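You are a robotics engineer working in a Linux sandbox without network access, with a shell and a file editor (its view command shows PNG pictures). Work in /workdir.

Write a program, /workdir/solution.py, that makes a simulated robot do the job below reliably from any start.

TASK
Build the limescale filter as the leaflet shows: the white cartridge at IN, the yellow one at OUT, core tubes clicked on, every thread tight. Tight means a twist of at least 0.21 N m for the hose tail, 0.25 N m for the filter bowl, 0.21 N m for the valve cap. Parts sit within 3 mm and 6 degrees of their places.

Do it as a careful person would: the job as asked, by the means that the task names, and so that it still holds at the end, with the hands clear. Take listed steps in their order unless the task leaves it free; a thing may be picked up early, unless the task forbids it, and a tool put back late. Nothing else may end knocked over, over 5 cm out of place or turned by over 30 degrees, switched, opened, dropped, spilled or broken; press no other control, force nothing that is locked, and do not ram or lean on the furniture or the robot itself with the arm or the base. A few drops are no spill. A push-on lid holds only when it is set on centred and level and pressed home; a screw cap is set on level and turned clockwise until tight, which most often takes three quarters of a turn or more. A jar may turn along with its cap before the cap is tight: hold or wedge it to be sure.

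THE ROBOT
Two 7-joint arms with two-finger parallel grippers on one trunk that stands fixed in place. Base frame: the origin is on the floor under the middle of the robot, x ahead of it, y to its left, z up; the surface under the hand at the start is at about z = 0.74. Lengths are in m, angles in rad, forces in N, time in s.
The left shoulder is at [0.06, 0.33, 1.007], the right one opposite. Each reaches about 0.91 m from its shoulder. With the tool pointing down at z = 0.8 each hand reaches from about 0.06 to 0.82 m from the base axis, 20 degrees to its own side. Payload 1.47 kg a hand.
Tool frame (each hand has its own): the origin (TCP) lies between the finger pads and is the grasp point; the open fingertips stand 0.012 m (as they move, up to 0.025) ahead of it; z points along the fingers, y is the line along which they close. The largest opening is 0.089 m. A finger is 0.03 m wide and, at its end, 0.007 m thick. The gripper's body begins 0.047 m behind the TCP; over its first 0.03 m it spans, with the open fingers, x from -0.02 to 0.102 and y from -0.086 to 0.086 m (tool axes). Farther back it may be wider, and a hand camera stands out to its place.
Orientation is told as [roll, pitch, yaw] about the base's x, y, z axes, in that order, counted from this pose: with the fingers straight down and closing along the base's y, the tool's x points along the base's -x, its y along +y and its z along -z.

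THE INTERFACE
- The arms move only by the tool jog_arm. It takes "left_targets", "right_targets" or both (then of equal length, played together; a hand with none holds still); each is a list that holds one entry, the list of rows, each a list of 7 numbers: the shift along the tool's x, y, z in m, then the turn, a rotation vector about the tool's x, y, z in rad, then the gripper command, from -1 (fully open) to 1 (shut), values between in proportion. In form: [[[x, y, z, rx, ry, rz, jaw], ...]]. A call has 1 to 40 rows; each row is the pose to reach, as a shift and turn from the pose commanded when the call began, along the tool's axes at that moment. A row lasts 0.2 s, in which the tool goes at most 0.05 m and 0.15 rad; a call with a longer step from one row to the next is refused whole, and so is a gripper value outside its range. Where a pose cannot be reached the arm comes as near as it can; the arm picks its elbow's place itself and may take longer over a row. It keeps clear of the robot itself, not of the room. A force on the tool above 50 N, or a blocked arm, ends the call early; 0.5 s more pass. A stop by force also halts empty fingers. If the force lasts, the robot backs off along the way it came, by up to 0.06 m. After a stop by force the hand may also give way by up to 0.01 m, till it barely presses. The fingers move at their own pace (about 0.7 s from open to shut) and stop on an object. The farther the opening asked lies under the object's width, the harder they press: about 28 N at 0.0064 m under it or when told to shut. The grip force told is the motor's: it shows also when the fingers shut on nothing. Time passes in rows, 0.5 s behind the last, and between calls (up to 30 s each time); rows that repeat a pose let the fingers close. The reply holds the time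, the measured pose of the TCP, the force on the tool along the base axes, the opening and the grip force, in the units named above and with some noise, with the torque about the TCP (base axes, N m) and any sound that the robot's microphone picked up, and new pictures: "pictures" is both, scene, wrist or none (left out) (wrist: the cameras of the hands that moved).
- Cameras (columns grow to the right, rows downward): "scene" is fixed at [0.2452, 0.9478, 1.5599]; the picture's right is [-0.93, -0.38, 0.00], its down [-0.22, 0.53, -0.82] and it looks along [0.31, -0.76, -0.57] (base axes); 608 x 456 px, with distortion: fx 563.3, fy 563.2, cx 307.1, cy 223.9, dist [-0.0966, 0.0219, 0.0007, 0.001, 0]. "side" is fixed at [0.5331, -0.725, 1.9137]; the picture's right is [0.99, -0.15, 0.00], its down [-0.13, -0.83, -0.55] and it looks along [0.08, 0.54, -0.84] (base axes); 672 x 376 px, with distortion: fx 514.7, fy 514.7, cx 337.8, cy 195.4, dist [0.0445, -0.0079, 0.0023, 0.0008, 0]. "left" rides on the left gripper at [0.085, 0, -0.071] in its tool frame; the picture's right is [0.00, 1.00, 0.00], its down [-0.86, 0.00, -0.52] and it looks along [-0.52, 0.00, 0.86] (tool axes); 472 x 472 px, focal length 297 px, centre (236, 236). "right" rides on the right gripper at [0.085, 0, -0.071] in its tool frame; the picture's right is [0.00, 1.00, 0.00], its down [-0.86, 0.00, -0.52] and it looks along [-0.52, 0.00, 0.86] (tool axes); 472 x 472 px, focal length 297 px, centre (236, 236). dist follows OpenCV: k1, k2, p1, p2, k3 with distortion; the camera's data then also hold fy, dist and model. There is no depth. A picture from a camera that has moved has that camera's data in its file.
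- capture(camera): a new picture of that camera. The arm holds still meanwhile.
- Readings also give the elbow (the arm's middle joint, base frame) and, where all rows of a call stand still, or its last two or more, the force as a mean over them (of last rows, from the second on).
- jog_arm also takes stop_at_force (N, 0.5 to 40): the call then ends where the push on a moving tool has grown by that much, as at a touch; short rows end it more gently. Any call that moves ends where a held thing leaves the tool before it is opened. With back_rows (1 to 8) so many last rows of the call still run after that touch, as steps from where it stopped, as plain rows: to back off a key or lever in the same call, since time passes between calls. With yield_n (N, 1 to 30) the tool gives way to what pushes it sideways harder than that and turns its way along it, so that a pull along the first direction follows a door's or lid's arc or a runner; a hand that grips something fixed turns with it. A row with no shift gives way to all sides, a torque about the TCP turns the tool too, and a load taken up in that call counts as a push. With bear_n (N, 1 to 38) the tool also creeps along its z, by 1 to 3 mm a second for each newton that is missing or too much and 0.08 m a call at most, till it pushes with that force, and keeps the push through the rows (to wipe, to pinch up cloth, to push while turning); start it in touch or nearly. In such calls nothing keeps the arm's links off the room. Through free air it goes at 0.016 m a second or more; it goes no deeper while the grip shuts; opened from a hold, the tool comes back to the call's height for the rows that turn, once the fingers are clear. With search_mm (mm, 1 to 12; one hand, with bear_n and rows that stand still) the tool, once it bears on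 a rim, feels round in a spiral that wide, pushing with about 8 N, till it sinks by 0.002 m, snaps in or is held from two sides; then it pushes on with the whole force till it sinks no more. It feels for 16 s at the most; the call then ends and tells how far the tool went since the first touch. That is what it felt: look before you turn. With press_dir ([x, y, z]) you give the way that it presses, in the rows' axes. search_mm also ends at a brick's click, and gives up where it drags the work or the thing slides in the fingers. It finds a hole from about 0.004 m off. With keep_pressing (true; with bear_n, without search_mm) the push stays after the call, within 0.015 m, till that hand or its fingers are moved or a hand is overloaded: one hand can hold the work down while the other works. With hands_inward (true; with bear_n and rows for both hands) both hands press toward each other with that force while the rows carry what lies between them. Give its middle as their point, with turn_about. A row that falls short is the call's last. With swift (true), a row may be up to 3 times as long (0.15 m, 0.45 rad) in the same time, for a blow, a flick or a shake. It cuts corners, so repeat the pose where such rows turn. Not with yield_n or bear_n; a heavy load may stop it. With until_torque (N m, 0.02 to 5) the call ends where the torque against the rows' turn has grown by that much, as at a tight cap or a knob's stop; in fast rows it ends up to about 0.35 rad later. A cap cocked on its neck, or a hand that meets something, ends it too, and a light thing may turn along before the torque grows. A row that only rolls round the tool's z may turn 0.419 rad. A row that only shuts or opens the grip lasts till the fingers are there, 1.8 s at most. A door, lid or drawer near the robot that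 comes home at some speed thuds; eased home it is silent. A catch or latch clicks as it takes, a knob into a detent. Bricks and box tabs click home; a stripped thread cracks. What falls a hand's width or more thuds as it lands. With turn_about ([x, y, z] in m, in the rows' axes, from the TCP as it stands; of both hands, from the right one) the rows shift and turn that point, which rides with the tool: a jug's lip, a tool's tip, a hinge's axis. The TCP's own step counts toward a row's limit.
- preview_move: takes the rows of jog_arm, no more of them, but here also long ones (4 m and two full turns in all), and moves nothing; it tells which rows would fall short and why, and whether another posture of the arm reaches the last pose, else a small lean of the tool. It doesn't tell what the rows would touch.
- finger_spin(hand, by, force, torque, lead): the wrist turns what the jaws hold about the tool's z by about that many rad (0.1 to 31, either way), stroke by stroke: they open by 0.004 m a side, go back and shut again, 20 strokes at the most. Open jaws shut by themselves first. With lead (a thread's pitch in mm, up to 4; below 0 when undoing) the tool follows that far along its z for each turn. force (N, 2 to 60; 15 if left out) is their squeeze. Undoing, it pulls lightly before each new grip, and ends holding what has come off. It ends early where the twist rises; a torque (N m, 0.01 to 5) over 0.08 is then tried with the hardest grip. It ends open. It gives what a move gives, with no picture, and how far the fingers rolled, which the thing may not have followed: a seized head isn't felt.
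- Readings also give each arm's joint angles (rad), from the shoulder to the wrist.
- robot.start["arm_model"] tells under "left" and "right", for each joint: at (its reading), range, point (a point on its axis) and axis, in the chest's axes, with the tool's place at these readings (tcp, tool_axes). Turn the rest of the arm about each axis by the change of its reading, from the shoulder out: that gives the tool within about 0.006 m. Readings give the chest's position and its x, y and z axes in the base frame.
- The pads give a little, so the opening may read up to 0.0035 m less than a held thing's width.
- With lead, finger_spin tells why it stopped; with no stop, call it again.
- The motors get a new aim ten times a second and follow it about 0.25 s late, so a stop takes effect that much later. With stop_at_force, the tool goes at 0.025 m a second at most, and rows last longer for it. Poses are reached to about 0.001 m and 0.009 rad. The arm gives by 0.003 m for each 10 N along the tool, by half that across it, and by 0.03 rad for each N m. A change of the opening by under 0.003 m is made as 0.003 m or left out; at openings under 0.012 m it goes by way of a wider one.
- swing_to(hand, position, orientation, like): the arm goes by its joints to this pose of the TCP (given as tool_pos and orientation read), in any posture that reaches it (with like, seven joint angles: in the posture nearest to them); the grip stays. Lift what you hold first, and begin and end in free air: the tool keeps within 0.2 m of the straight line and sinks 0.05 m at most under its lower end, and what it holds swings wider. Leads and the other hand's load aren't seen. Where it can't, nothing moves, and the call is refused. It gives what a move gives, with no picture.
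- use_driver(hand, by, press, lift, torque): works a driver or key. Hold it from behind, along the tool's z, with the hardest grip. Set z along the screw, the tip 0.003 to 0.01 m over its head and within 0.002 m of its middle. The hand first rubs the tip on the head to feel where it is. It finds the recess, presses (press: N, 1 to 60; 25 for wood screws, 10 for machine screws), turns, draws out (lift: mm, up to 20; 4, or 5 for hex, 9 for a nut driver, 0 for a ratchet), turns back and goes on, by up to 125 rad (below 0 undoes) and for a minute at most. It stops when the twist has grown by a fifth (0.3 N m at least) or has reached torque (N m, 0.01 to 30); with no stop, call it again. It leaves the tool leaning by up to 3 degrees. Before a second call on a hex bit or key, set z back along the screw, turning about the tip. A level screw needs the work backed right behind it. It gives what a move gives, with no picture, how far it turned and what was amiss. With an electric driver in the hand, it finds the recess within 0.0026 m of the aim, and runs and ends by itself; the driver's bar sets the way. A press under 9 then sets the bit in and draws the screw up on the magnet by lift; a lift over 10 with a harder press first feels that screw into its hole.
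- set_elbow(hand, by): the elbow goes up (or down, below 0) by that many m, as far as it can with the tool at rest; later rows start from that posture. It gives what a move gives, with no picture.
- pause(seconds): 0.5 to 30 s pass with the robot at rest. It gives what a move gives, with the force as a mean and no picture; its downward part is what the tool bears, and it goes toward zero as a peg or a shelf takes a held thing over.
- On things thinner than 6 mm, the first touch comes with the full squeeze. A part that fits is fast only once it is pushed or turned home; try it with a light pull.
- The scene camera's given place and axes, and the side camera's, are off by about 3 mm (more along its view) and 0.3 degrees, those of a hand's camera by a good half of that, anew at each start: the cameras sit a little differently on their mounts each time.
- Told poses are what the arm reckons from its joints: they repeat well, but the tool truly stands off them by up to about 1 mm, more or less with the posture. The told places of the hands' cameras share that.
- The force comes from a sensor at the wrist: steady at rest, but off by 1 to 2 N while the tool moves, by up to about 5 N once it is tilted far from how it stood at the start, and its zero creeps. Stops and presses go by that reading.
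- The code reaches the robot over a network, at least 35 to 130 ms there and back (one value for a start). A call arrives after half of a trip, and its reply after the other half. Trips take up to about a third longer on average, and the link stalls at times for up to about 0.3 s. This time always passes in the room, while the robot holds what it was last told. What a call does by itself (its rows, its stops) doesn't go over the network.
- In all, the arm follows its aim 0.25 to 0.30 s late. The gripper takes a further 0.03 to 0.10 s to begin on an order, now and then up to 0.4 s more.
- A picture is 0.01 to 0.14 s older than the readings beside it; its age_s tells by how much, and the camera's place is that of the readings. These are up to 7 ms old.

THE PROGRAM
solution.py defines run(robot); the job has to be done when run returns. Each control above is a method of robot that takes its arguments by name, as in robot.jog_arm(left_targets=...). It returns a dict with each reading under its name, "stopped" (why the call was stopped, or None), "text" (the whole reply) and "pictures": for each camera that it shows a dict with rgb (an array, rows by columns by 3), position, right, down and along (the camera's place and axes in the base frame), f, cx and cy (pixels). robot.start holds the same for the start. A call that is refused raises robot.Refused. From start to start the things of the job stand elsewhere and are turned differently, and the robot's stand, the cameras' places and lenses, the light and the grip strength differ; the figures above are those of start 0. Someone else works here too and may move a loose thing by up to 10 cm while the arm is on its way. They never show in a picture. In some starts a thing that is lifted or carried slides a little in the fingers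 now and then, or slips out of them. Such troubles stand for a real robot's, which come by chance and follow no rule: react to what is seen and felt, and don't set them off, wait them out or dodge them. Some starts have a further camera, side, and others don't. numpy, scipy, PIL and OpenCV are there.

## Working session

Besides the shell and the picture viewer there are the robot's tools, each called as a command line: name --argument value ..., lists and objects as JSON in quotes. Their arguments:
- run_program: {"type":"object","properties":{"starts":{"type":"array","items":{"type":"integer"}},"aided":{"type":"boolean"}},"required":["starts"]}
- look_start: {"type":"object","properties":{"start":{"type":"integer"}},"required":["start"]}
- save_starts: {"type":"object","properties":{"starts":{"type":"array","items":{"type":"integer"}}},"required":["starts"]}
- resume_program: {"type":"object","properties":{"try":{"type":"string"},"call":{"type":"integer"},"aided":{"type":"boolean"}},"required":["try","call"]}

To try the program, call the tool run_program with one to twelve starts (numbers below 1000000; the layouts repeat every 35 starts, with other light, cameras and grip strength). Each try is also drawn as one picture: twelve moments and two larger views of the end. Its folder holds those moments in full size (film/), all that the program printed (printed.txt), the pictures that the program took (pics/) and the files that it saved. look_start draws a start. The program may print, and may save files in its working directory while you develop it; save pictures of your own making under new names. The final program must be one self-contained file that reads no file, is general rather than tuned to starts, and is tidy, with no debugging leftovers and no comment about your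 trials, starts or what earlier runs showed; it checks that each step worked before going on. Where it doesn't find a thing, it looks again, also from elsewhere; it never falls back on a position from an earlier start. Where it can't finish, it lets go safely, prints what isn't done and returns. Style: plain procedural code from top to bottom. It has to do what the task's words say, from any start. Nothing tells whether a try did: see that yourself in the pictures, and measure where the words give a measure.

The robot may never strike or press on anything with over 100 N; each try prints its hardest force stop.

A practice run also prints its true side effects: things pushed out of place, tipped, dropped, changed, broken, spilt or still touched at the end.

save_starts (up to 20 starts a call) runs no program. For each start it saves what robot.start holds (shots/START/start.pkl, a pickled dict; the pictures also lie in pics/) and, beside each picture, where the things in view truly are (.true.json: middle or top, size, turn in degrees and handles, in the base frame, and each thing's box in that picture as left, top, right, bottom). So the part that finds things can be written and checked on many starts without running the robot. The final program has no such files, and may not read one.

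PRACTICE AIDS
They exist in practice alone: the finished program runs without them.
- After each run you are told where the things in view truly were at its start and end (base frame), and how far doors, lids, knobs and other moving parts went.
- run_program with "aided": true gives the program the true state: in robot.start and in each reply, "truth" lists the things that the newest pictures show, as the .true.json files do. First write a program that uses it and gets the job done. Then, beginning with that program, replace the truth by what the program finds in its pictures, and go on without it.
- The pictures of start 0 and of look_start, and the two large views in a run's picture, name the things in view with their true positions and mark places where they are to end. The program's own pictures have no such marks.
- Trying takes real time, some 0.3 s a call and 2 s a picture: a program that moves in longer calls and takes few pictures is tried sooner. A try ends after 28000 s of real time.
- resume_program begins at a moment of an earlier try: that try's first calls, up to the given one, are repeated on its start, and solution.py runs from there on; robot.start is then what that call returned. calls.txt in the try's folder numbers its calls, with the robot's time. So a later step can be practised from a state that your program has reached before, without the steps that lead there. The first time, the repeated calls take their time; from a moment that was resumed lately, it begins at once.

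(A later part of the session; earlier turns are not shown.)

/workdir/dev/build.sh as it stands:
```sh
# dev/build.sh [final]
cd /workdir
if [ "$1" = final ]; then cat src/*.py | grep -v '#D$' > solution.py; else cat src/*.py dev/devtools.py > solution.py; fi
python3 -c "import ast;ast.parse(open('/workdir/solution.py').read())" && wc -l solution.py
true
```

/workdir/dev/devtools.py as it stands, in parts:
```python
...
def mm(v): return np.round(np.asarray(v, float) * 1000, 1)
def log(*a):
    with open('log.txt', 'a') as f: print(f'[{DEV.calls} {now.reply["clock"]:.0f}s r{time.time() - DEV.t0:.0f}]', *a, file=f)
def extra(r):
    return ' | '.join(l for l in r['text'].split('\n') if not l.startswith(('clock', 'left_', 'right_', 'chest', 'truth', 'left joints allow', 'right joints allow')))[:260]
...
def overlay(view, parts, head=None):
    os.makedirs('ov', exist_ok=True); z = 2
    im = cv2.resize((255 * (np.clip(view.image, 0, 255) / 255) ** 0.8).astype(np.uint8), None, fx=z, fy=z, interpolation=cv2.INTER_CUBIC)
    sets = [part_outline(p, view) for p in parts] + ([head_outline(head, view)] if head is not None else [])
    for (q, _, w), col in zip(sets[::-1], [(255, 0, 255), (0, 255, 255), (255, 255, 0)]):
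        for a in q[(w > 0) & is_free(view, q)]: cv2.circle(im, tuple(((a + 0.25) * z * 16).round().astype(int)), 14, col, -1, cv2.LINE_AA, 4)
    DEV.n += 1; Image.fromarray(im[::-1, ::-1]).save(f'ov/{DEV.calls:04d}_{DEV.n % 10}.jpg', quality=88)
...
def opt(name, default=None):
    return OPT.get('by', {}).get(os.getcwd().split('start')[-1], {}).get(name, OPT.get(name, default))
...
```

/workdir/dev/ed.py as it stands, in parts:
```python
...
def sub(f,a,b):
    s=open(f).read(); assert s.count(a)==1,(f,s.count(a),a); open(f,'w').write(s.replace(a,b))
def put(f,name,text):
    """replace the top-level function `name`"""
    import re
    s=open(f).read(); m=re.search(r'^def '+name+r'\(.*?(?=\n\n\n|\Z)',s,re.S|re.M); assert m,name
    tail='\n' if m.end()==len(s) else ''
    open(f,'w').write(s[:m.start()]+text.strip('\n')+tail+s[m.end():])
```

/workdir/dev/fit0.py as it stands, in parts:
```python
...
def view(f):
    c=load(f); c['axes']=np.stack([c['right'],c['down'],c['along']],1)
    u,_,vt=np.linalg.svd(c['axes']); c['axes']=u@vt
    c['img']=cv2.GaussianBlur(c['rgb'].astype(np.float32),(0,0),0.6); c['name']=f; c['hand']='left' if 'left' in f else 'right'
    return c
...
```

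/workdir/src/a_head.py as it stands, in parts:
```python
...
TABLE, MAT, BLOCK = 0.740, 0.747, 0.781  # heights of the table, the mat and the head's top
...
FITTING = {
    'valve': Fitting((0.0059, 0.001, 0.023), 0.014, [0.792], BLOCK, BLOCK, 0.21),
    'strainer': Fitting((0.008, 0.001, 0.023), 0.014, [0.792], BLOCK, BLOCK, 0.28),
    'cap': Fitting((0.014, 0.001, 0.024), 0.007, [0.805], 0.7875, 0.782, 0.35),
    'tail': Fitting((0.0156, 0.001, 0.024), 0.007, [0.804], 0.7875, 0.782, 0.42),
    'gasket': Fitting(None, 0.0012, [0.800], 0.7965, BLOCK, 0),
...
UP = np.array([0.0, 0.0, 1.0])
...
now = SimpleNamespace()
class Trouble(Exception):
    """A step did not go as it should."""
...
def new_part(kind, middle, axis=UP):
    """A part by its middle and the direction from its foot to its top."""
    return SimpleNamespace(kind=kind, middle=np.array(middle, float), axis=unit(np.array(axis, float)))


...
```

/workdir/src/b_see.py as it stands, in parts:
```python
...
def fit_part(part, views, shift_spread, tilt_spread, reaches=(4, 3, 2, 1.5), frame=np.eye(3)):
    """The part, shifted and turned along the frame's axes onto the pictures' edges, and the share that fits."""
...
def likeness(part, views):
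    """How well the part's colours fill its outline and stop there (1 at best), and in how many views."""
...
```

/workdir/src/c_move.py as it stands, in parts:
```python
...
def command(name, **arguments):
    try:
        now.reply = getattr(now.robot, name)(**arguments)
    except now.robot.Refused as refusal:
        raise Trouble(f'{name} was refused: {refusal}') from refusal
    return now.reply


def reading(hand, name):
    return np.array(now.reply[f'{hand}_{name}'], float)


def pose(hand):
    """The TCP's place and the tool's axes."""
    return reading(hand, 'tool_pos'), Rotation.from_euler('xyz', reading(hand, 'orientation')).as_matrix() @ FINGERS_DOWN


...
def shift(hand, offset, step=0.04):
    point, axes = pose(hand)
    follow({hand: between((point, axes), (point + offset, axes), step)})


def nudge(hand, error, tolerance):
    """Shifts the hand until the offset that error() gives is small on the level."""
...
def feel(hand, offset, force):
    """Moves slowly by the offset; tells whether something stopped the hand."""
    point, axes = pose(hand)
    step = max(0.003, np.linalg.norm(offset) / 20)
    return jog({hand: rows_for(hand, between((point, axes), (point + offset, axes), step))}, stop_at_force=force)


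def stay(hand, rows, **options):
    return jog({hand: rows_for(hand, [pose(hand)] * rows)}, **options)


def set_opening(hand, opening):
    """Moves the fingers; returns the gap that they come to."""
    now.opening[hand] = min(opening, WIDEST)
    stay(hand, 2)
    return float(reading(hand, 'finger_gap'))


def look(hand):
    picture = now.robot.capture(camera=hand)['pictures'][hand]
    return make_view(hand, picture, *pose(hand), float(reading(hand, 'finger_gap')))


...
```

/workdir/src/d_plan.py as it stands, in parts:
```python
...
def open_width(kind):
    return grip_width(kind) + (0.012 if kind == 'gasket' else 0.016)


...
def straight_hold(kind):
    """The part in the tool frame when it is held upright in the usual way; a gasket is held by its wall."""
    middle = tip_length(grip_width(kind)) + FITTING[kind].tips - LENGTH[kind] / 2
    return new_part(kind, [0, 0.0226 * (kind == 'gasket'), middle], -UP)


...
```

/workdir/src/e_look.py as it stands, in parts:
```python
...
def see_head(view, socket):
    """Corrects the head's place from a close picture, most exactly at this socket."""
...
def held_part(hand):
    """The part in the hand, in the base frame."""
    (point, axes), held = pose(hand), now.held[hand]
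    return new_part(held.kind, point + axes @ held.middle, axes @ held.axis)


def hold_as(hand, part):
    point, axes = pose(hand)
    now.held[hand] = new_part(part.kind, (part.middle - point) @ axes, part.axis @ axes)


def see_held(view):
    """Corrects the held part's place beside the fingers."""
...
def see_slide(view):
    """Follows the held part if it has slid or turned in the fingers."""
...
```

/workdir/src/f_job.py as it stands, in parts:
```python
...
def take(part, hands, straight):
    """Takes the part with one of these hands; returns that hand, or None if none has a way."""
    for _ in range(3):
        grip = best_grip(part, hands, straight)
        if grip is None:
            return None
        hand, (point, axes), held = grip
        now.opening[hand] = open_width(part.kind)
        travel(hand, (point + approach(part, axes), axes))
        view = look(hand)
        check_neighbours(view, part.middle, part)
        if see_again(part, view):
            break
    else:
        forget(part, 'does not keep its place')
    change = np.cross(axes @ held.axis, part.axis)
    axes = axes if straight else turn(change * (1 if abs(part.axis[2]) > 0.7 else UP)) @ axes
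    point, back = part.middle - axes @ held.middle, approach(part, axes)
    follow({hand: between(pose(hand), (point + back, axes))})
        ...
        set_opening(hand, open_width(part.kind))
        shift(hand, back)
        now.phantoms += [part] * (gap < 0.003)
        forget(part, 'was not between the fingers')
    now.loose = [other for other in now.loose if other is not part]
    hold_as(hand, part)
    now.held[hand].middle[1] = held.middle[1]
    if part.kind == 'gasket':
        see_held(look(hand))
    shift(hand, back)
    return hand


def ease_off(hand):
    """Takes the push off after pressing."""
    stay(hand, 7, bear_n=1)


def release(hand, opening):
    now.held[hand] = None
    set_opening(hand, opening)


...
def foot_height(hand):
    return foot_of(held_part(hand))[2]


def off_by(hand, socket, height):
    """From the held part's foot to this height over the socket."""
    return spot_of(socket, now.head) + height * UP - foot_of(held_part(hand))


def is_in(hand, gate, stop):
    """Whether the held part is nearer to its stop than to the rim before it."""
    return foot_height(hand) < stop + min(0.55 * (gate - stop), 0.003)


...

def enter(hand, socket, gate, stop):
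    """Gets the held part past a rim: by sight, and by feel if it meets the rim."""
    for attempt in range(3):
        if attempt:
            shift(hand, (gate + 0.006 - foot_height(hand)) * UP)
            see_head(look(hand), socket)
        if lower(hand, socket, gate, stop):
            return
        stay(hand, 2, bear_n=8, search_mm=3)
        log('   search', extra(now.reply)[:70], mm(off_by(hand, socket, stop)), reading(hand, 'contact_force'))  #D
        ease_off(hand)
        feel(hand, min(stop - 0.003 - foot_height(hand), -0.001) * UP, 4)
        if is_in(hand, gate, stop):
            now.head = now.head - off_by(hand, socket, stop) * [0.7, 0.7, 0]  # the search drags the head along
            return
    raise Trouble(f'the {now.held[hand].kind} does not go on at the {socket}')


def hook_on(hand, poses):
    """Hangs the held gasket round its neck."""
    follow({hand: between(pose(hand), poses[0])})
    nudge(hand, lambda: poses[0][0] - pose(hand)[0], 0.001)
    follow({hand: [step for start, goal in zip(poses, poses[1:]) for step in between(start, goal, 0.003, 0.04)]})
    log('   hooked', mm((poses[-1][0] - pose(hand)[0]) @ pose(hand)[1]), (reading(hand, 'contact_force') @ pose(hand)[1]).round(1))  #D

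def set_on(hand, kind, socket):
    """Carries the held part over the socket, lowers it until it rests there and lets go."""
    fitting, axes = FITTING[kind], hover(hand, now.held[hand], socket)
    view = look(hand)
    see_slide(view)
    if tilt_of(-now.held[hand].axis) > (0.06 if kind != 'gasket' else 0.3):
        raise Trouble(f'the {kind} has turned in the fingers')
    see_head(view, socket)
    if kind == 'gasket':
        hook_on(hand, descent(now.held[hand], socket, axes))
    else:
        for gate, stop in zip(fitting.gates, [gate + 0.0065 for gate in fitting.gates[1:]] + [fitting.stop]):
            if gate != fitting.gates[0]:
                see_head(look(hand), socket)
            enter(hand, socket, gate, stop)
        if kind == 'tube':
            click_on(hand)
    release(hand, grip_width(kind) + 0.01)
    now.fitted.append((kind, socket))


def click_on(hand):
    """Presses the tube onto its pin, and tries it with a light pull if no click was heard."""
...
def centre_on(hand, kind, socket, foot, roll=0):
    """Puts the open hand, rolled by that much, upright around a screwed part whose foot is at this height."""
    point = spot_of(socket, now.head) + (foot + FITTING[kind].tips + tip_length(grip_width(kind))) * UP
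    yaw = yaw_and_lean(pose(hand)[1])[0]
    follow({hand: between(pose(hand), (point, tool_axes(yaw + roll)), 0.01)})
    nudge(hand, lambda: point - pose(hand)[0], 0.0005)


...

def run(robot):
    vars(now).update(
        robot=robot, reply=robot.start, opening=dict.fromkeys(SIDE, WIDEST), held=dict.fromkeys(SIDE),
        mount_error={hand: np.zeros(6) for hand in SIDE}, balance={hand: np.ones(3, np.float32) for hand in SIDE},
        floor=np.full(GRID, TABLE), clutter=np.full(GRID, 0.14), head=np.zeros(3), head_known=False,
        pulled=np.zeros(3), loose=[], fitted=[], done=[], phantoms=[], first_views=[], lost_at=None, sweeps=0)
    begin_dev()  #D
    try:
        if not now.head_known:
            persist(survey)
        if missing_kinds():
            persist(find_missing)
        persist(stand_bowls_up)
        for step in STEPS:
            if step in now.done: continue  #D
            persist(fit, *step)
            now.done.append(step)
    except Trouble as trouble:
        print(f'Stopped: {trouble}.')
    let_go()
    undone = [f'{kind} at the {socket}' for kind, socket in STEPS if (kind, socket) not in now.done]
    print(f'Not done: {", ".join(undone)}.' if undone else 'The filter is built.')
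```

```bash
cd /workdir && awk -F'[][ ]' '$2>=44 && $2<=100' runs/029_start227/log.txt | cut -c1-250; echo; awk -F'[][ ]' '$2>=85 && $2<=135' runs/029_start220/log.txt | cut -c1-250; ls runs/029_start227/ov | head -12 | tr '\n' ' '; ls runs/029_start220/ov | head -16 | tr '\n' ' '
```

```text
[51 74s r130]    confirm whi(799.1,-29.1,772.0 m0.57) -> whi(810.7,-26.7,757.3 t89 y2) 0.25 3
[51 74s r131] found whi(701.7,-218.7,779.2 m0.99) missing []
[51 74s r131] ===== stand_bowls_up
[52 74s r134] grip bow(776.5,-222.9,773.7 t86 y-28 m0.78) right merit 2.36 [ 774.4 -221.8  783.2] [ 2.66 -0.09 -0.17] [0.5 0.  9.8] [0.99 0.   0.13]
[54 78s r138]    again bow(776.5,-222.9,773.7 t86 y-28 m0.78) -> bow(776.9,-223.2,772.8 t87 y-30) 0.89
[57 86s r153]    closed 0.052 [-0.5 -0.   0.1]
[59 86s r158] put [ 456.  -382.3  776.9] [-1.57  0.14 -0.  ]
[61 93s r173]    touched True [ 0.8 -0.3  7.2]
[63 96s r176] TROUBLE the bowl was not held as it seemed
[65 98s r181]    elbow right [ 0.7  -0.2  -0.88  2.38 -0.02  0.91 -1.72] [ 0.7  -0.2  -0.88  2.38 -0.02  0.91 -1.72]
[67 99s r183]    elbow right [ 0.7  -0.2  -0.88  2.38 -0.02  0.91 -1.72] [ 0.7  -0.2  -0.88  2.38 -0.02  0.91 -1.72]
[70 103s r191]    elbow right [ 0.84 -0.37 -0.87  2.26 -0.31  1.14 -2.49] [ 0.68 -0.32 -0.74  2.27 -0.23  1.12 -2.55]
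[72 104s r194]    elbow right [ 0.68 -0.32 -0.74  2.27 -0.23  1.12 -2.55] [ 0.3  -0.25 -0.39  2.27 -0.1   1.1  -2.66]
[77 111s r208] found bow(455.7,-376.7,767.6 t92 y90 m1.12) missing []
[77 111s r208] ===== stand_bowls_up
[79 118s r218] grip bow(455.7,-376.7,767.6 t92 y90 m1.12) left merit 4.83 [ 455.6 -364.   777.6] [ 1.58 -0.69 -0.01] [ 3.5  0.  15.8] [-0.79  0.   -0.61]
[82 126s r232]    again bow(455.7,-376.7,767.6 t92 y90 m1.12) -> bow(457.0,-379.6,767.5 t95 y91) 0.98
[85 133s r242]    closed 0.052 [ 0.2 -0.2 -0. ]
[87 134s r247] put [ 398.5 -256.   793.7] [ 0.39  0.34 -0.83]
[89 142s r263]    touched True [ 0.1 -0.5 -2.7]
[92 144s r270]    again bow(405.5,-253.7,779.5) -> bow(407.9,-253.4,779.4) 0.84
[93 144s r272] grip bow(724.0,306.8,773.7 t92 y113 m1.05) left merit 4.48 [721.5 312.7 784.8] [-1.16 -0.51 -0.22] [ 0.5  0.  12.8] [ 0.87  0.   -0.5 ]
[96 156s r291]    again bow(724.0,306.8,773.7 t92 y113 m1.05) -> bow(726.0,306.5,773.1 t91 y113) 1.05
[99 163s r305]    closed 0.052 [-0.1  0.5 -0.2]

[87 149s r316]    again str(406.5,229.2,751.5) -> str(406.7,230.0,751.5) 1.28
[90 159s r331]    swing right [ 1.78 -0.75 -1.67  1.56 -0.74  1.51 -1.67] [-0.34  0.26 -0.01  1.61 -0.    1.28 -2.14] 
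[91 159s r332] grip str(406.7,230.0,751.5) left merit 2.65 [406.7 230.  779. ] [ 3.08 -0.   -0.  ] [ 0.   0.  27.5] [-0. -0. -1.]
[93 163s r339]    again str(406.7,230.0,751.5) -> str(405.4,229.8,751.5) 1.08
[97 170s r350]    closed 0.0 [-0.2  0.4 -0.1]
[99 173s r352] TROUBLE the strainer was not between the fingers
[109 183s r374] found str(451.7,164.9,751.4 m1.08) missing []
[109 183s r374] ===== fit strainer IN port
[110 185s r376]    elbow left [ 1.03 -0.48 -0.66  2.39 -0.32  1.16 -2.47] [ 0.86 -0.44 -0.52  2.4  -0.23  1.14 -2.54]
[111 185s r377] grip str(451.7,164.9,751.4 m1.08) left merit 2.60 [451.7 164.9 778.9] [-2.68 -0.   -0.  ] [ 0.   0.  27.5] [-0. -0. -1.]
[114 194s r390]    again str(451.7,164.9,751.4 m1.08) -> str(452.9,164.5,751.4) 1.11
[117 200s r399]    closed 0.016 [ 0.   0.3 -0.2]
[121 203s r408]    slide [-0.  -0.6  1. ] [ 0.009  0.001 -1.   ] [0.7  0.59 0.39 0.3  0.31]
[121 203s r408]    head 0.85 [0.7 0.9 0. ] [-0.  0.  0.] yaw 4.7103
[125 207s r416]    nudge [ 0.5 -0.2 -8.4] [ 0.6 -0.1  0.4] [ 0.7 -0.1  0.5] [-0.2  0.5 -0.1] [-0.3  0.5 -0.4]
[126 209s r423]    lower gate 0.792 [-0.3  0.5 -3.9] [-0.4 -0.2  0.4] True [-0.5 -0.1  1.1] [-0.03 -0.07  0.01]
[129 211s r429]    head 0.79 [-0.2  0.2  0. ] [ 0. -0.  0.] yaw 4.7096
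[129 211s r429]    seated strainer [-0.4  0.3 -1.5] 0.74 [0.32 0.99]
[129 211s r429] ===== fit strainer OUT port
[130 211s r430] grip str(492.2,-10.2,758.1 m0.91) left merit 3.00 [492.2 -10.2 785.6] [-1.88 -0.   -0.  ] [ 0.   0.  27.5] [-0. -0. -1.]
[132 215s r437]    again str(492.2,-10.2,758.1 m0.91) -> str(491.2,-10.7,757.4) 1.03
[135 221s r447]    closed 0.016 [0.1 0.2 0.1]
0054_1.jpg 0082_2.jpg 0092_3.jpg 0096_4.jpg 0107_5.jpg 0111_6.jpg 0118_7.jpg 0126_8.jpg 0126_9.jpg 0130_0.jpg 0137_1.jpg 0145_2.jpg 0036_1.jpg 0046_2.jpg 0052_3.jpg 0060_4.jpg 0071_5.jpg 0071_6.jpg 0075_7.jpg 0087_8.jpg 0093_9.jpg 0114_0.jpg 0121_1.jpg 0129_2.jpg 0129_3.jpg 0132_4.jpg 0139_5.jpg 0144_6.jpg 
```

```bash
cd /workdir && python3 -c "
from PIL import Image
import numpy as np
fs=['0054_1','0082_2']
ims=[np.array(Image.open(f'runs/029_start227/ov/{f}.jpg').resize((800,800))) for f in fs]
Image.fromarray(np.hstack(ims)).save('pics/m.png')
"; sed -n 55,66p runs/029_start227/calls.txt | cut -c1-200; awk -F'[][ ]' '$2<=52' runs/029_start227/log.txt | cut -c1-420
```

```text
55 79.2 s jog_arm
56 84.0 s jog_arm
57 85.5 s jog_arm
58 86.4 s jog_arm
59 86.7 s preview_move
60 91.5 s jog_arm
61 93.3 s jog_arm
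62 94.9 s jog_arm
63 95.9 s jog_arm
64 97.3 s jog_arm
65 98.2 s set_elbow
66 98.2 s preview_move
[0 0s r0] ===== survey
[1 1s r2]    elbow right [ 1.4  -0.59 -0.83  2.17 -0.43  1.4  -2.41] [ 0.86 -0.4  -0.44  2.19 -0.17  1.32 -2.65]
[23 26s r44] mount left [0.6558 0.0813 4.7134] 0.71 [ 1.6  1.5  0.9 -1.4 -2.  -0.7] sag -1.3
[33 42s r68] mount right [0.6542 0.0824 4.7153] 0.78 [-1.1  1.5 -1.4 -1.5  1.6 -1.2] sag -1.0
[33 42s r84] found tub(554.7,-132.5,784.4 m1.28) tub(555.7,295.8,784.4 m1.27) rin(528.5,-232.3,753.2 m1.15) gas(639.8,-217.6,757.1 m1.12) tai(458.7,-54.4,754.8 t109 y-92 m1.11) bow(724.0,306.8,773.7 t92 y113 m1.05) cap(495.1,76.9,758.6 m1.04) val(450.5,85.7,751.9 m1.00) tai(486.5,161.6,762.8 t92 y175 m0.99) str(408.4,74.7,751.6 m0.98) str(543.2,101.1,758.4 m0.96) rin(501.0,355.7,752.6 t3 y66 m0.95) yel(630.9,291.1,77
[42 64s r113]    confirm bow(780.3,-223.9,772.6 t95 y-29 m0.78) -> bow(776.5,-222.9,773.7 t86 y-28) 0.76 3
[51 74s r130]    confirm whi(799.1,-29.1,772.0 m0.57) -> whi(810.7,-26.7,757.3 t89 y2) 0.25 3
[51 74s r131] found whi(701.7,-218.7,779.2 m0.99) missing []
[51 74s r131] ===== stand_bowls_up
[52 74s r134] grip bow(776.5,-222.9,773.7 t86 y-28 m0.78) right merit 2.36 [ 774.4 -221.8  783.2] [ 2.66 -0.09 -0.17] [0.5 0.  9.8] [0.99 0.   0.13]
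```

View /workdir/pics/m.png

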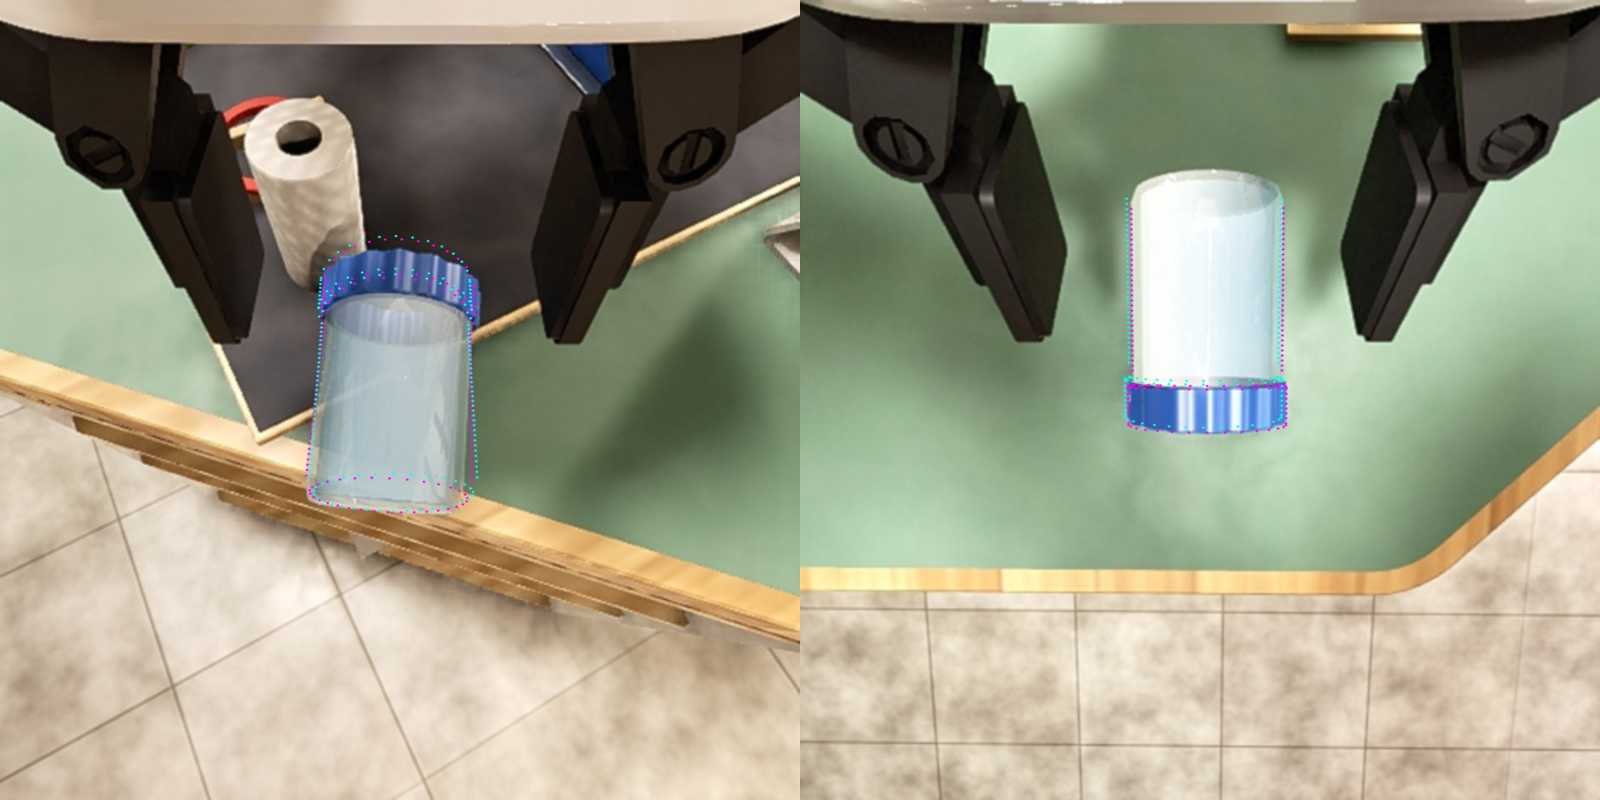

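```bash
cd /workdir/dev && cat ed.py && cat > e50.py <<'E'
from ed import *
put(E,'see_held','''def see_gasket(view):
    """Corrects the held gasket's pose: the grip may shift it, and tilt it about the wall by which it is held."""
    view.free[:-22] = 1
    part, axes = held_part(view.hand), pose(view.hand)[1]
    lever = axes[:, 1] * now.held[view.hand].middle[1]
    starts = [new_part('gasket', part.middle + tilt @ lever - lever, tilt @ part.axis)
              for tilt in map(turn, np.linspace(-0.15, 0.15, 7)[:, None] * axes[:, 0])]
    seen, share = max((fit_part(start, [view], [0.0015, 0.001, 0.0007], [0.03, 0.02, 0.002], frame=axes)
                       for start in starts), key=lambda guess: guess[1] + likeness(guess[0], [view])[0])
    if share > 0.4:
        hold_as(view.hand, seen)
    log('   held', mm(now.held[view.hand].middle), mm((seen.middle - part.middle) @ axes), now.held[view.hand].axis.round(3), round(share, 2)); overlay(view, [seen])  #D
''')
sub(F,"see_held(look(hand))","see_gasket(look(hand))")
sub(F,"    see_slide(view)\n","    see_gasket(view) if kind == 'gasket' else see_slide(view)\n")
put(F,'lower','')
put(F,'enter','''def enter(hand, socket, gate, stop):
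    """Gets the held part past a rim: by sight, then by a steady push, then by feeling round."""
    for attempt in range(3):
        if attempt:
            shift(hand, (gate + 0.006 - foot_height(hand)) * UP)
            see_head(look(hand), socket)
        nudge(hand, lambda: off_by(hand, socket, gate + 0.0035), 0.0003)
        before = off_by(hand, socket, gate)  #D
        feel(hand, off_by(hand, socket, stop - 0.003), 4)
        log('   lower', 'gate', gate, mm(before), mm(off_by(hand, socket, stop)), bool(now.reply['stopped']), reading(hand, 'contact_force'), reading(hand, 'torque'))  #D
        if is_in(hand, gate, stop):
            return
        stay(hand, 2, bear_n=8)
        log('   pushed', extra(now.reply)[:70], mm(off_by(hand, socket, stop)), reading(hand, 'contact_force'))  #D
        if not is_in(hand, gate, stop):
            stay(hand, 2, bear_n=8, search_mm=3)
            log('   search', extra(now.reply)[:70], mm(off_by(hand, socket, stop)), reading(hand, 'contact_force'))  #D
        ease_off(hand)
        feel(hand, min(stop - 0.003 - foot_height(hand), -0.001) * UP, 4)
        if is_in(hand, gate, stop):
            now.head = now.head - off_by(hand, socket, stop) * [0.7, 0.7, 0]  # the search drags the head along
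            return
    raise Trouble(f'the {now.held[hand].kind} does not go on at the {socket}')
''')
put(F,'click_on','''def click_on(hand, socket):
    """Presses the tube onto its pin until it clicks; if it does not, the fingers let it right itself and take it anew."""
    for force in 20, 26, 30:
        stay(hand, 8, bear_n=force)
        log('   press', force, extra(now.reply), mm(foot_height(hand) - BLOCK))  #D
        ease_off(hand)
        log('   eased', reading(hand, 'contact_force'))  #D
        if now.clicked:
            return
        release(hand, open_width('tube'))
        see_head(look(hand), socket)
        centre_on(hand, 'tube', socket, FITTING['tube'].stop)
        set_opening(hand, 0)
        now.held[hand] = straight_hold('tube')
    if not feel(hand, 0.008 * UP, 4):
        raise Trouble('the tube does not click on')
''')
sub(F,"click_on(hand)\n","click_on(hand, socket)\n")
sub(F,"    view = look(hand)\n    see_gasket(view) if","    view, now.clicked = look(hand), False\n    see_gasket(view) if")
sub(F,"head_known=False,\n","head_known=False,\n        clicked=False,")
sub(C,"        raise Trouble(f'{name} was refused: {refusal}') from refusal\n","        raise Trouble(f'{name} was refused: {refusal}') from refusal\n    now.clicked |= 'snap' in now.reply['text']\n")
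E
grep -h "heard" ../runs/0*/log.txt | grep -o "heard: [a-z ,]*" | sort | uniq -c
```

```text
import os; os.chdir('/workdir')
A,B,C,D,E,F=['src/'+f for f in ('a_head.py','b_see.py','c_move.py','d_plan.py','e_look.py','f_job.py')]
def sub(f,a,b):
    s=open(f).read(); assert s.count(a)==1,(f,s.count(a),a); open(f,'w').write(s.replace(a,b))
def put(f,name,text):
    """replace the top-level function `name`"""
    import re
    s=open(f).read(); m=re.search(r'^def '+name+r'\(.*?(?=\n\n\n|\Z)',s,re.S|re.M); assert m,name
    tail='\n' if m.end()==len(s) else ''
    open(f,'w').write(s[:m.start()]+text.strip('\n')+tail+s[m.end():])
     21 heard: snap
     17 heard: snap 
      8 heard: thud
      3 heard: thud, thud
      1 heard: thud, thud 
```

```bash
cd /workdir/dev && python3 e50.py && cd .. && python3 - <<'E'
import re
s=open('src/f_job.py').read(); s=re.sub(r'\n{4,}','\n\n\n',s); open('src/f_job.py','w').write(s)
s=open('dev/devtools.py').read()
s=s.replace("def run(robot):\n    try: _run","""_stay = stay
def stay(hand, rows, **options):
    if opt('weak') and options.get('bear_n') == 20: options['bear_n'] = 3
    return _stay(hand, rows, **options)
def run(robot):
    try: _run""")
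open('dev/devtools.py','w').write(s)
E
grep -n "clicked" src/*.py; echo '{"troubles":6,"real":1800,"only":["valve","gasket","tube"],"by":{"224":{"weak":1},"229":{"weak":1}}}' > dev/options.json; sh dev/build.sh; python3 -m pyflakes solution.py 2>/dev/null | head
```

```text
src/c_move.py:9:    now.clicked |= 'snap' in now.reply['text']
src/f_job.py:268:    view, now.clicked = look(hand), False
src/f_job.py:293:        if now.clicked:
src/f_job.py:494:        clicked=False,        pulled=np.zeros(3), loose=[], fitted=[], done=[], phantoms=[], first_views=[], lost_at=None, sweeps=0)
2175 solution.py
```

```bash
cd /workdir && python3 - <<'E'
s=open('src/f_job.py').read()
s=s.replace("""head_known=False,
        clicked=False,        pulled=np.zeros(3), loose=[], fitted=[], done=[], phantoms=[], first_views=[], lost_at=None, sweeps=0)""","""head_known=False,
        pulled=np.zeros(3), loose=[], fitted=[], done=[], phantoms=[], first_views=[], lost_at=None, sweeps=0,
        clicked=False)""")
open('src/f_job.py','w').write(s)
E
sh dev/build.sh
```

```text
2176 solution.py
```

run_program --starts '[224,225,229,240]'

```text
start 224: the program ran to its end; ended at 274 s after 187 calls; force stops 0; side effects: none; picture: runs/030_start224/film.png
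truly, at the start (base frame, m): filter head middle [0.651, 0.082, 0.772], turned -90.0 degrees; mesh strainer middle [0.44, 0.219, 0.751], turned 131.0 degrees; bowl gasket middle [0.64, 0.382, 0.757], turned -90.0 degrees; string cartridge middle [0.625, -0.147, 0.779], turned -179.0 degrees; centring ring middle [0.441, 0.375, 0.746], turned -166.0 degrees; mesh strainer middle [0.522, 0.187, 0.758], turned -145.0 degrees; bowl gasket middle [0.64, -0.218, 0.757], turned -90.0 degrees; crystal cartridge middle [0.641, 0.269, 0.779], turned 30.0 degrees; centring ring middle [0.519, -0.245, 0.753], turned 164.0 degrees; bypass valve middle [0.53, -0.029, 0.759], turned 96.0 degrees; hose tail middle [0.419, 0.033, 0.756], turned 4.0 degrees; core tube middle [0.555, 0.297, 0.784], turned -90.0 degrees; filter bowl middle [0.715, 0.317, 0.786], turned -90.0 degrees; hose tail middle [0.724, -0.233, 0.763], turned 4.0 degrees; core tube middle [0.555, -0.133, 0.784], turned -90.0 degrees; filter bowl middle [0.725, -0.145, 0.774], turned 140.0 degrees
truly, at the end (base frame, m): filter head middle [0.651, 0.082, 0.772], turned -90.0 degrees; mesh strainer middle [0.44, 0.219, 0.751], turned 131.0 degrees; bowl gasket middle [0.656, 0.134, 0.783], turned -131.0 degrees; string cartridge middle [0.625, -0.147, 0.779], turned -179.0 degrees; centring ring middle [0.441, 0.375, 0.746], turned -166.0 degrees; mesh strainer middle [0.522, 0.187, 0.758], turned -145.0 degrees; bowl gasket middle [0.655, 0.03, 0.783], turned -58.0 degrees; crystal cartridge middle [0.631, 0.316, 0.779], turned 38.0 degrees; centring ring middle [0.519, -0.245, 0.753], turned 164.0 degrees; bypass valve middle [0.625, 0.082, 0.793], turned 95.0 degrees; hose tail middle [0.419, 0.033,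 0.756], turned 4.0 degrees; core tube middle [0.655, 0.134, 0.819], turned -104.0 degrees; filter bowl middle [0.715, 0.317, 0.786], turned -90.0 degrees; hose tail middle [0.724, -0.232, 0.763], turned 93.0 degrees; core tube middle [0.655, 0.03, 0.819], turned -74.0 degrees; filter bowl middle [0.726, -0.143, 0.774], turned 68.0 degrees
Trouble: the left hand did not get where it was sent.
Trouble: the gasket was met too early.
Trouble: the part slipped out of the fingers.
The filter is built.

start 225: the program ran to its end; ended at 311 s after 195 calls; force stops 0; side effects: none; picture: runs/030_start225/film.png
truly, at the start (base frame, m): filter head middle [0.701, 0.082, 0.772], turned -90.0 degrees; mesh strainer middle [0.591, 0.108, 0.758], turned 97.0 degrees; bowl gasket middle [0.69, 0.382, 0.757], turned -90.0 degrees; string cartridge middle [0.781, -0.17, 0.779], turned 180.0 degrees; centring ring middle [0.578, 0.375, 0.753], turned -2.0 degrees; mesh strainer middle [0.545, 0.171, 0.758], turned -92.0 degrees; bowl gasket middle [0.69, -0.218, 0.757], turned -90.0 degrees; crystal cartridge middle [0.68, 0.292, 0.779], turned -90.0 degrees; centring ring middle [0.617, -0.29, 0.75], turned 39.0 degrees; bypass valve middle [0.461, 0.08, 0.752], turned -8.0 degrees; hose tail middle [0.543, 0.095, 0.763], turned -135.0 degrees; core tube middle [0.605, 0.297, 0.784], turned -90.0 degrees; filter bowl middle [0.765, 0.317, 0.786], turned -90.0 degrees; hose tail middle [0.764, -0.26, 0.763], turned -1.0 degrees; core tube middle [0.605, -0.133, 0.784], turned -90.0 degrees; filter bowl middle [0.544, -0.128, 0.774], turned -87.0 degrees
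truly, at the end (base frame, m): filter head middle [0.679, 0.089, 0.772], turned -93.0 degrees; mesh strainer middle [0.591, 0.108, 0.758], turned 97.0 degrees; bowl gasket middle [0.686, 0.141, 0.783], turned -81.0 degrees; string cartridge middle [0.781, -0.17, 0.779], turned 180.0 degrees; centring ring middle [0.578, 0.375, 0.753], turned -2.0 degrees; mesh strainer middle [0.545, 0.171, 0.758], turned -92.0 degrees; bowl gasket middle [0.68, 0.037, 0.783], turned 169.0 degrees; crystal cartridge middle [0.68, 0.292, 0.779], turned -90.0 degrees; centring ring middle [0.617, -0.292, 0.75], turned 40.0 degrees; bypass valve middle [0.652, 0.091, 0.793], turned 22.0 degrees; hose tail middle [0.547, 0.09, 0.763], turned -55.0 degrees; core tube middle [0.686, 0.141, 0.819], turned -107.0 degrees; filter bowl middle [0.765, 0.317, 0.786], turned -90.0 degrees; hose tail middle [0.765, -0.254, 0.763], turned 86.0 degrees; core tube middle [0.68, 0.037, 0.819], turned -121.0 degrees; filter bowl middle [0.542, -0.128, 0.774], turned -158.0 degrees
The filter is built.

start 229: the program ran to its end; ended at 282 s after 181 calls; force stops 0; side effects: none; picture: runs/030_start229/film.png
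truly, at the start (base frame, m): filter head middle [0.651, 0.132, 0.772], turned -90.0 degrees; mesh strainer middle [0.504, 0.185, 0.758], turned 127.0 degrees; bowl gasket middle [0.64, 0.432, 0.757], turned -90.0 degrees; string cartridge middle [0.63, -0.078, 0.779], turned -90.0 degrees; centring ring middle [0.417, 0.433, 0.746], turned 139.0 degrees; mesh strainer middle [0.459, 0.075, 0.751], turned 91.0 degrees; bowl gasket middle [0.64, -0.168, 0.757], turned -90.0 degrees; crystal cartridge middle [0.63, 0.342, 0.779], turned -90.0 degrees; centring ring middle [0.569, -0.232, 0.752], turned 115.0 degrees; bypass valve middle [0.475, 0.277, 0.752], turned -110.0 degrees; hose tail middle [0.4, 0.101, 0.756], turned 72.0 degrees; core tube middle [0.555, 0.347, 0.784], turned -90.0 degrees; filter bowl middle [0.715, 0.367, 0.786], turned -90.0 degrees; hose tail middle [0.508, -0.076, 0.763], turned -72.0 degrees; core tube middle [0.555, -0.083, 0.784], turned -90.0 degrees; filter bowl middle [0.753, -0.081, 0.772], turned 133.0 degrees
truly, at the end (base frame, m): filter head middle [0.651, 0.132, 0.772], turned -90.0 degrees; mesh strainer middle [0.504, 0.185, 0.758], turned 127.0 degrees; bowl gasket middle [0.655, 0.185, 0.783], turned -138.0 degrees; string cartridge middle [0.63, -0.078, 0.779], turned -90.0 degrees; centring ring middle [0.417, 0.433, 0.746], turned 139.0 degrees; mesh strainer middle [0.459, 0.075, 0.751], turned 91.0 degrees; bowl gasket middle [0.656, 0.08, 0.783], turned 178.0 degrees; crystal cartridge middle [0.63, 0.342, 0.779], turned -90.0 degrees; centring ring middle [0.569, -0.233, 0.752], turned 115.0 degrees; bypass valve middle [0.625, 0.131, 0.793], turned -123.0 degrees; hose tail middle [0.4, 0.101, 0.756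], turned 72.0 degrees; core tube middle [0.655, 0.184, 0.819], turned -105.0 degrees; filter bowl middle [0.715, 0.367, 0.786], turned -90.0 degrees; hose tail middle [0.508, -0.076, 0.763], turned -72.0 degrees; core tube middle [0.655, 0.08, 0.819], turned -83.0 degrees; filter bowl middle [0.753, -0.081, 0.772], turned 133.0 degrees
The filter is built.

start 240: the program ran to its end; ended at 321 s after 200 calls; force stops 0; side effects: none; picture: runs/030_start240/film.png
truly, at the start (base frame, m): filter head middle [0.679, 0.085, 0.772], turned -86.0 degrees; mesh strainer middle [0.547, 0.031, 0.758], turned 32.0 degrees; bowl gasket middle [0.64, 0.382, 0.757], turned -90.0 degrees; string cartridge middle [0.615, -0.141, 0.779], turned 178.0 degrees; centring ring middle [0.56, 0.416, 0.753], turned -177.0 degrees; mesh strainer middle [0.413, 0.115, 0.751], turned 157.0 degrees; bowl gasket middle [0.64, -0.218, 0.757], turned -90.0 degrees; crystal cartridge middle [0.653, 0.294, 0.779], turned 105.0 degrees; centring ring middle [0.514, -0.212, 0.753], turned 36.0 degrees; bypass valve middle [0.472, -0.027, 0.746], turned 91.0 degrees; hose tail middle [0.503, 0.22, 0.763], turned 35.0 degrees; core tube middle [0.555, 0.297, 0.784], turned -90.0 degrees; filter bowl middle [0.715, 0.317, 0.786], turned -90.0 degrees; hose tail middle [0.549, -0.079, 0.763], turned 21.0 degrees; core tube middle [0.555, -0.133, 0.784], turned -90.0 degrees; filter bowl middle [0.777, -0.156, 0.771], turned 82.0 degrees
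truly, at the end (base frame, m): filter head middle [0.674, 0.088, 0.772], turned -87.0 degrees; mesh strainer middle [0.547, 0.031, 0.758], turned 32.0 degrees; bowl gasket middle [0.675, 0.14, 0.783], turned -137.0 degrees; string cartridge middle [0.615, -0.141, 0.779], turned 178.0 degrees; centring ring middle [0.56, 0.416, 0.753], turned -177.0 degrees; mesh strainer middle [0.413, 0.115, 0.751], turned 157.0 degrees; bowl gasket middle [0.68, 0.037, 0.783], turned -42.0 degrees; crystal cartridge middle [0.582, 0.35, 0.779], turned 107.0 degrees; centring ring middle [0.514, -0.212, 0.753], turned 36.0 degrees; bypass valve middle [0.647, 0.087, 0.793], turned -18.0 degrees; hose tail middle [0.503, 0.22, 0.763], turned 35.0 degrees; core tube middle [0.675, 0.14, 0.819], turned -110.0 degrees; filter bowl middle [0.715, 0.317, 0.786], turned -90.0 degrees; hose tail middle [0.549, -0.079, 0.763], turned 21.0 degrees; core tube middle [0.68, 0.036, 0.819], turned -70.0 degrees; filter bowl middle [0.777, -0.16, 0.771], turned 81.0 degrees
The filter is built.
```

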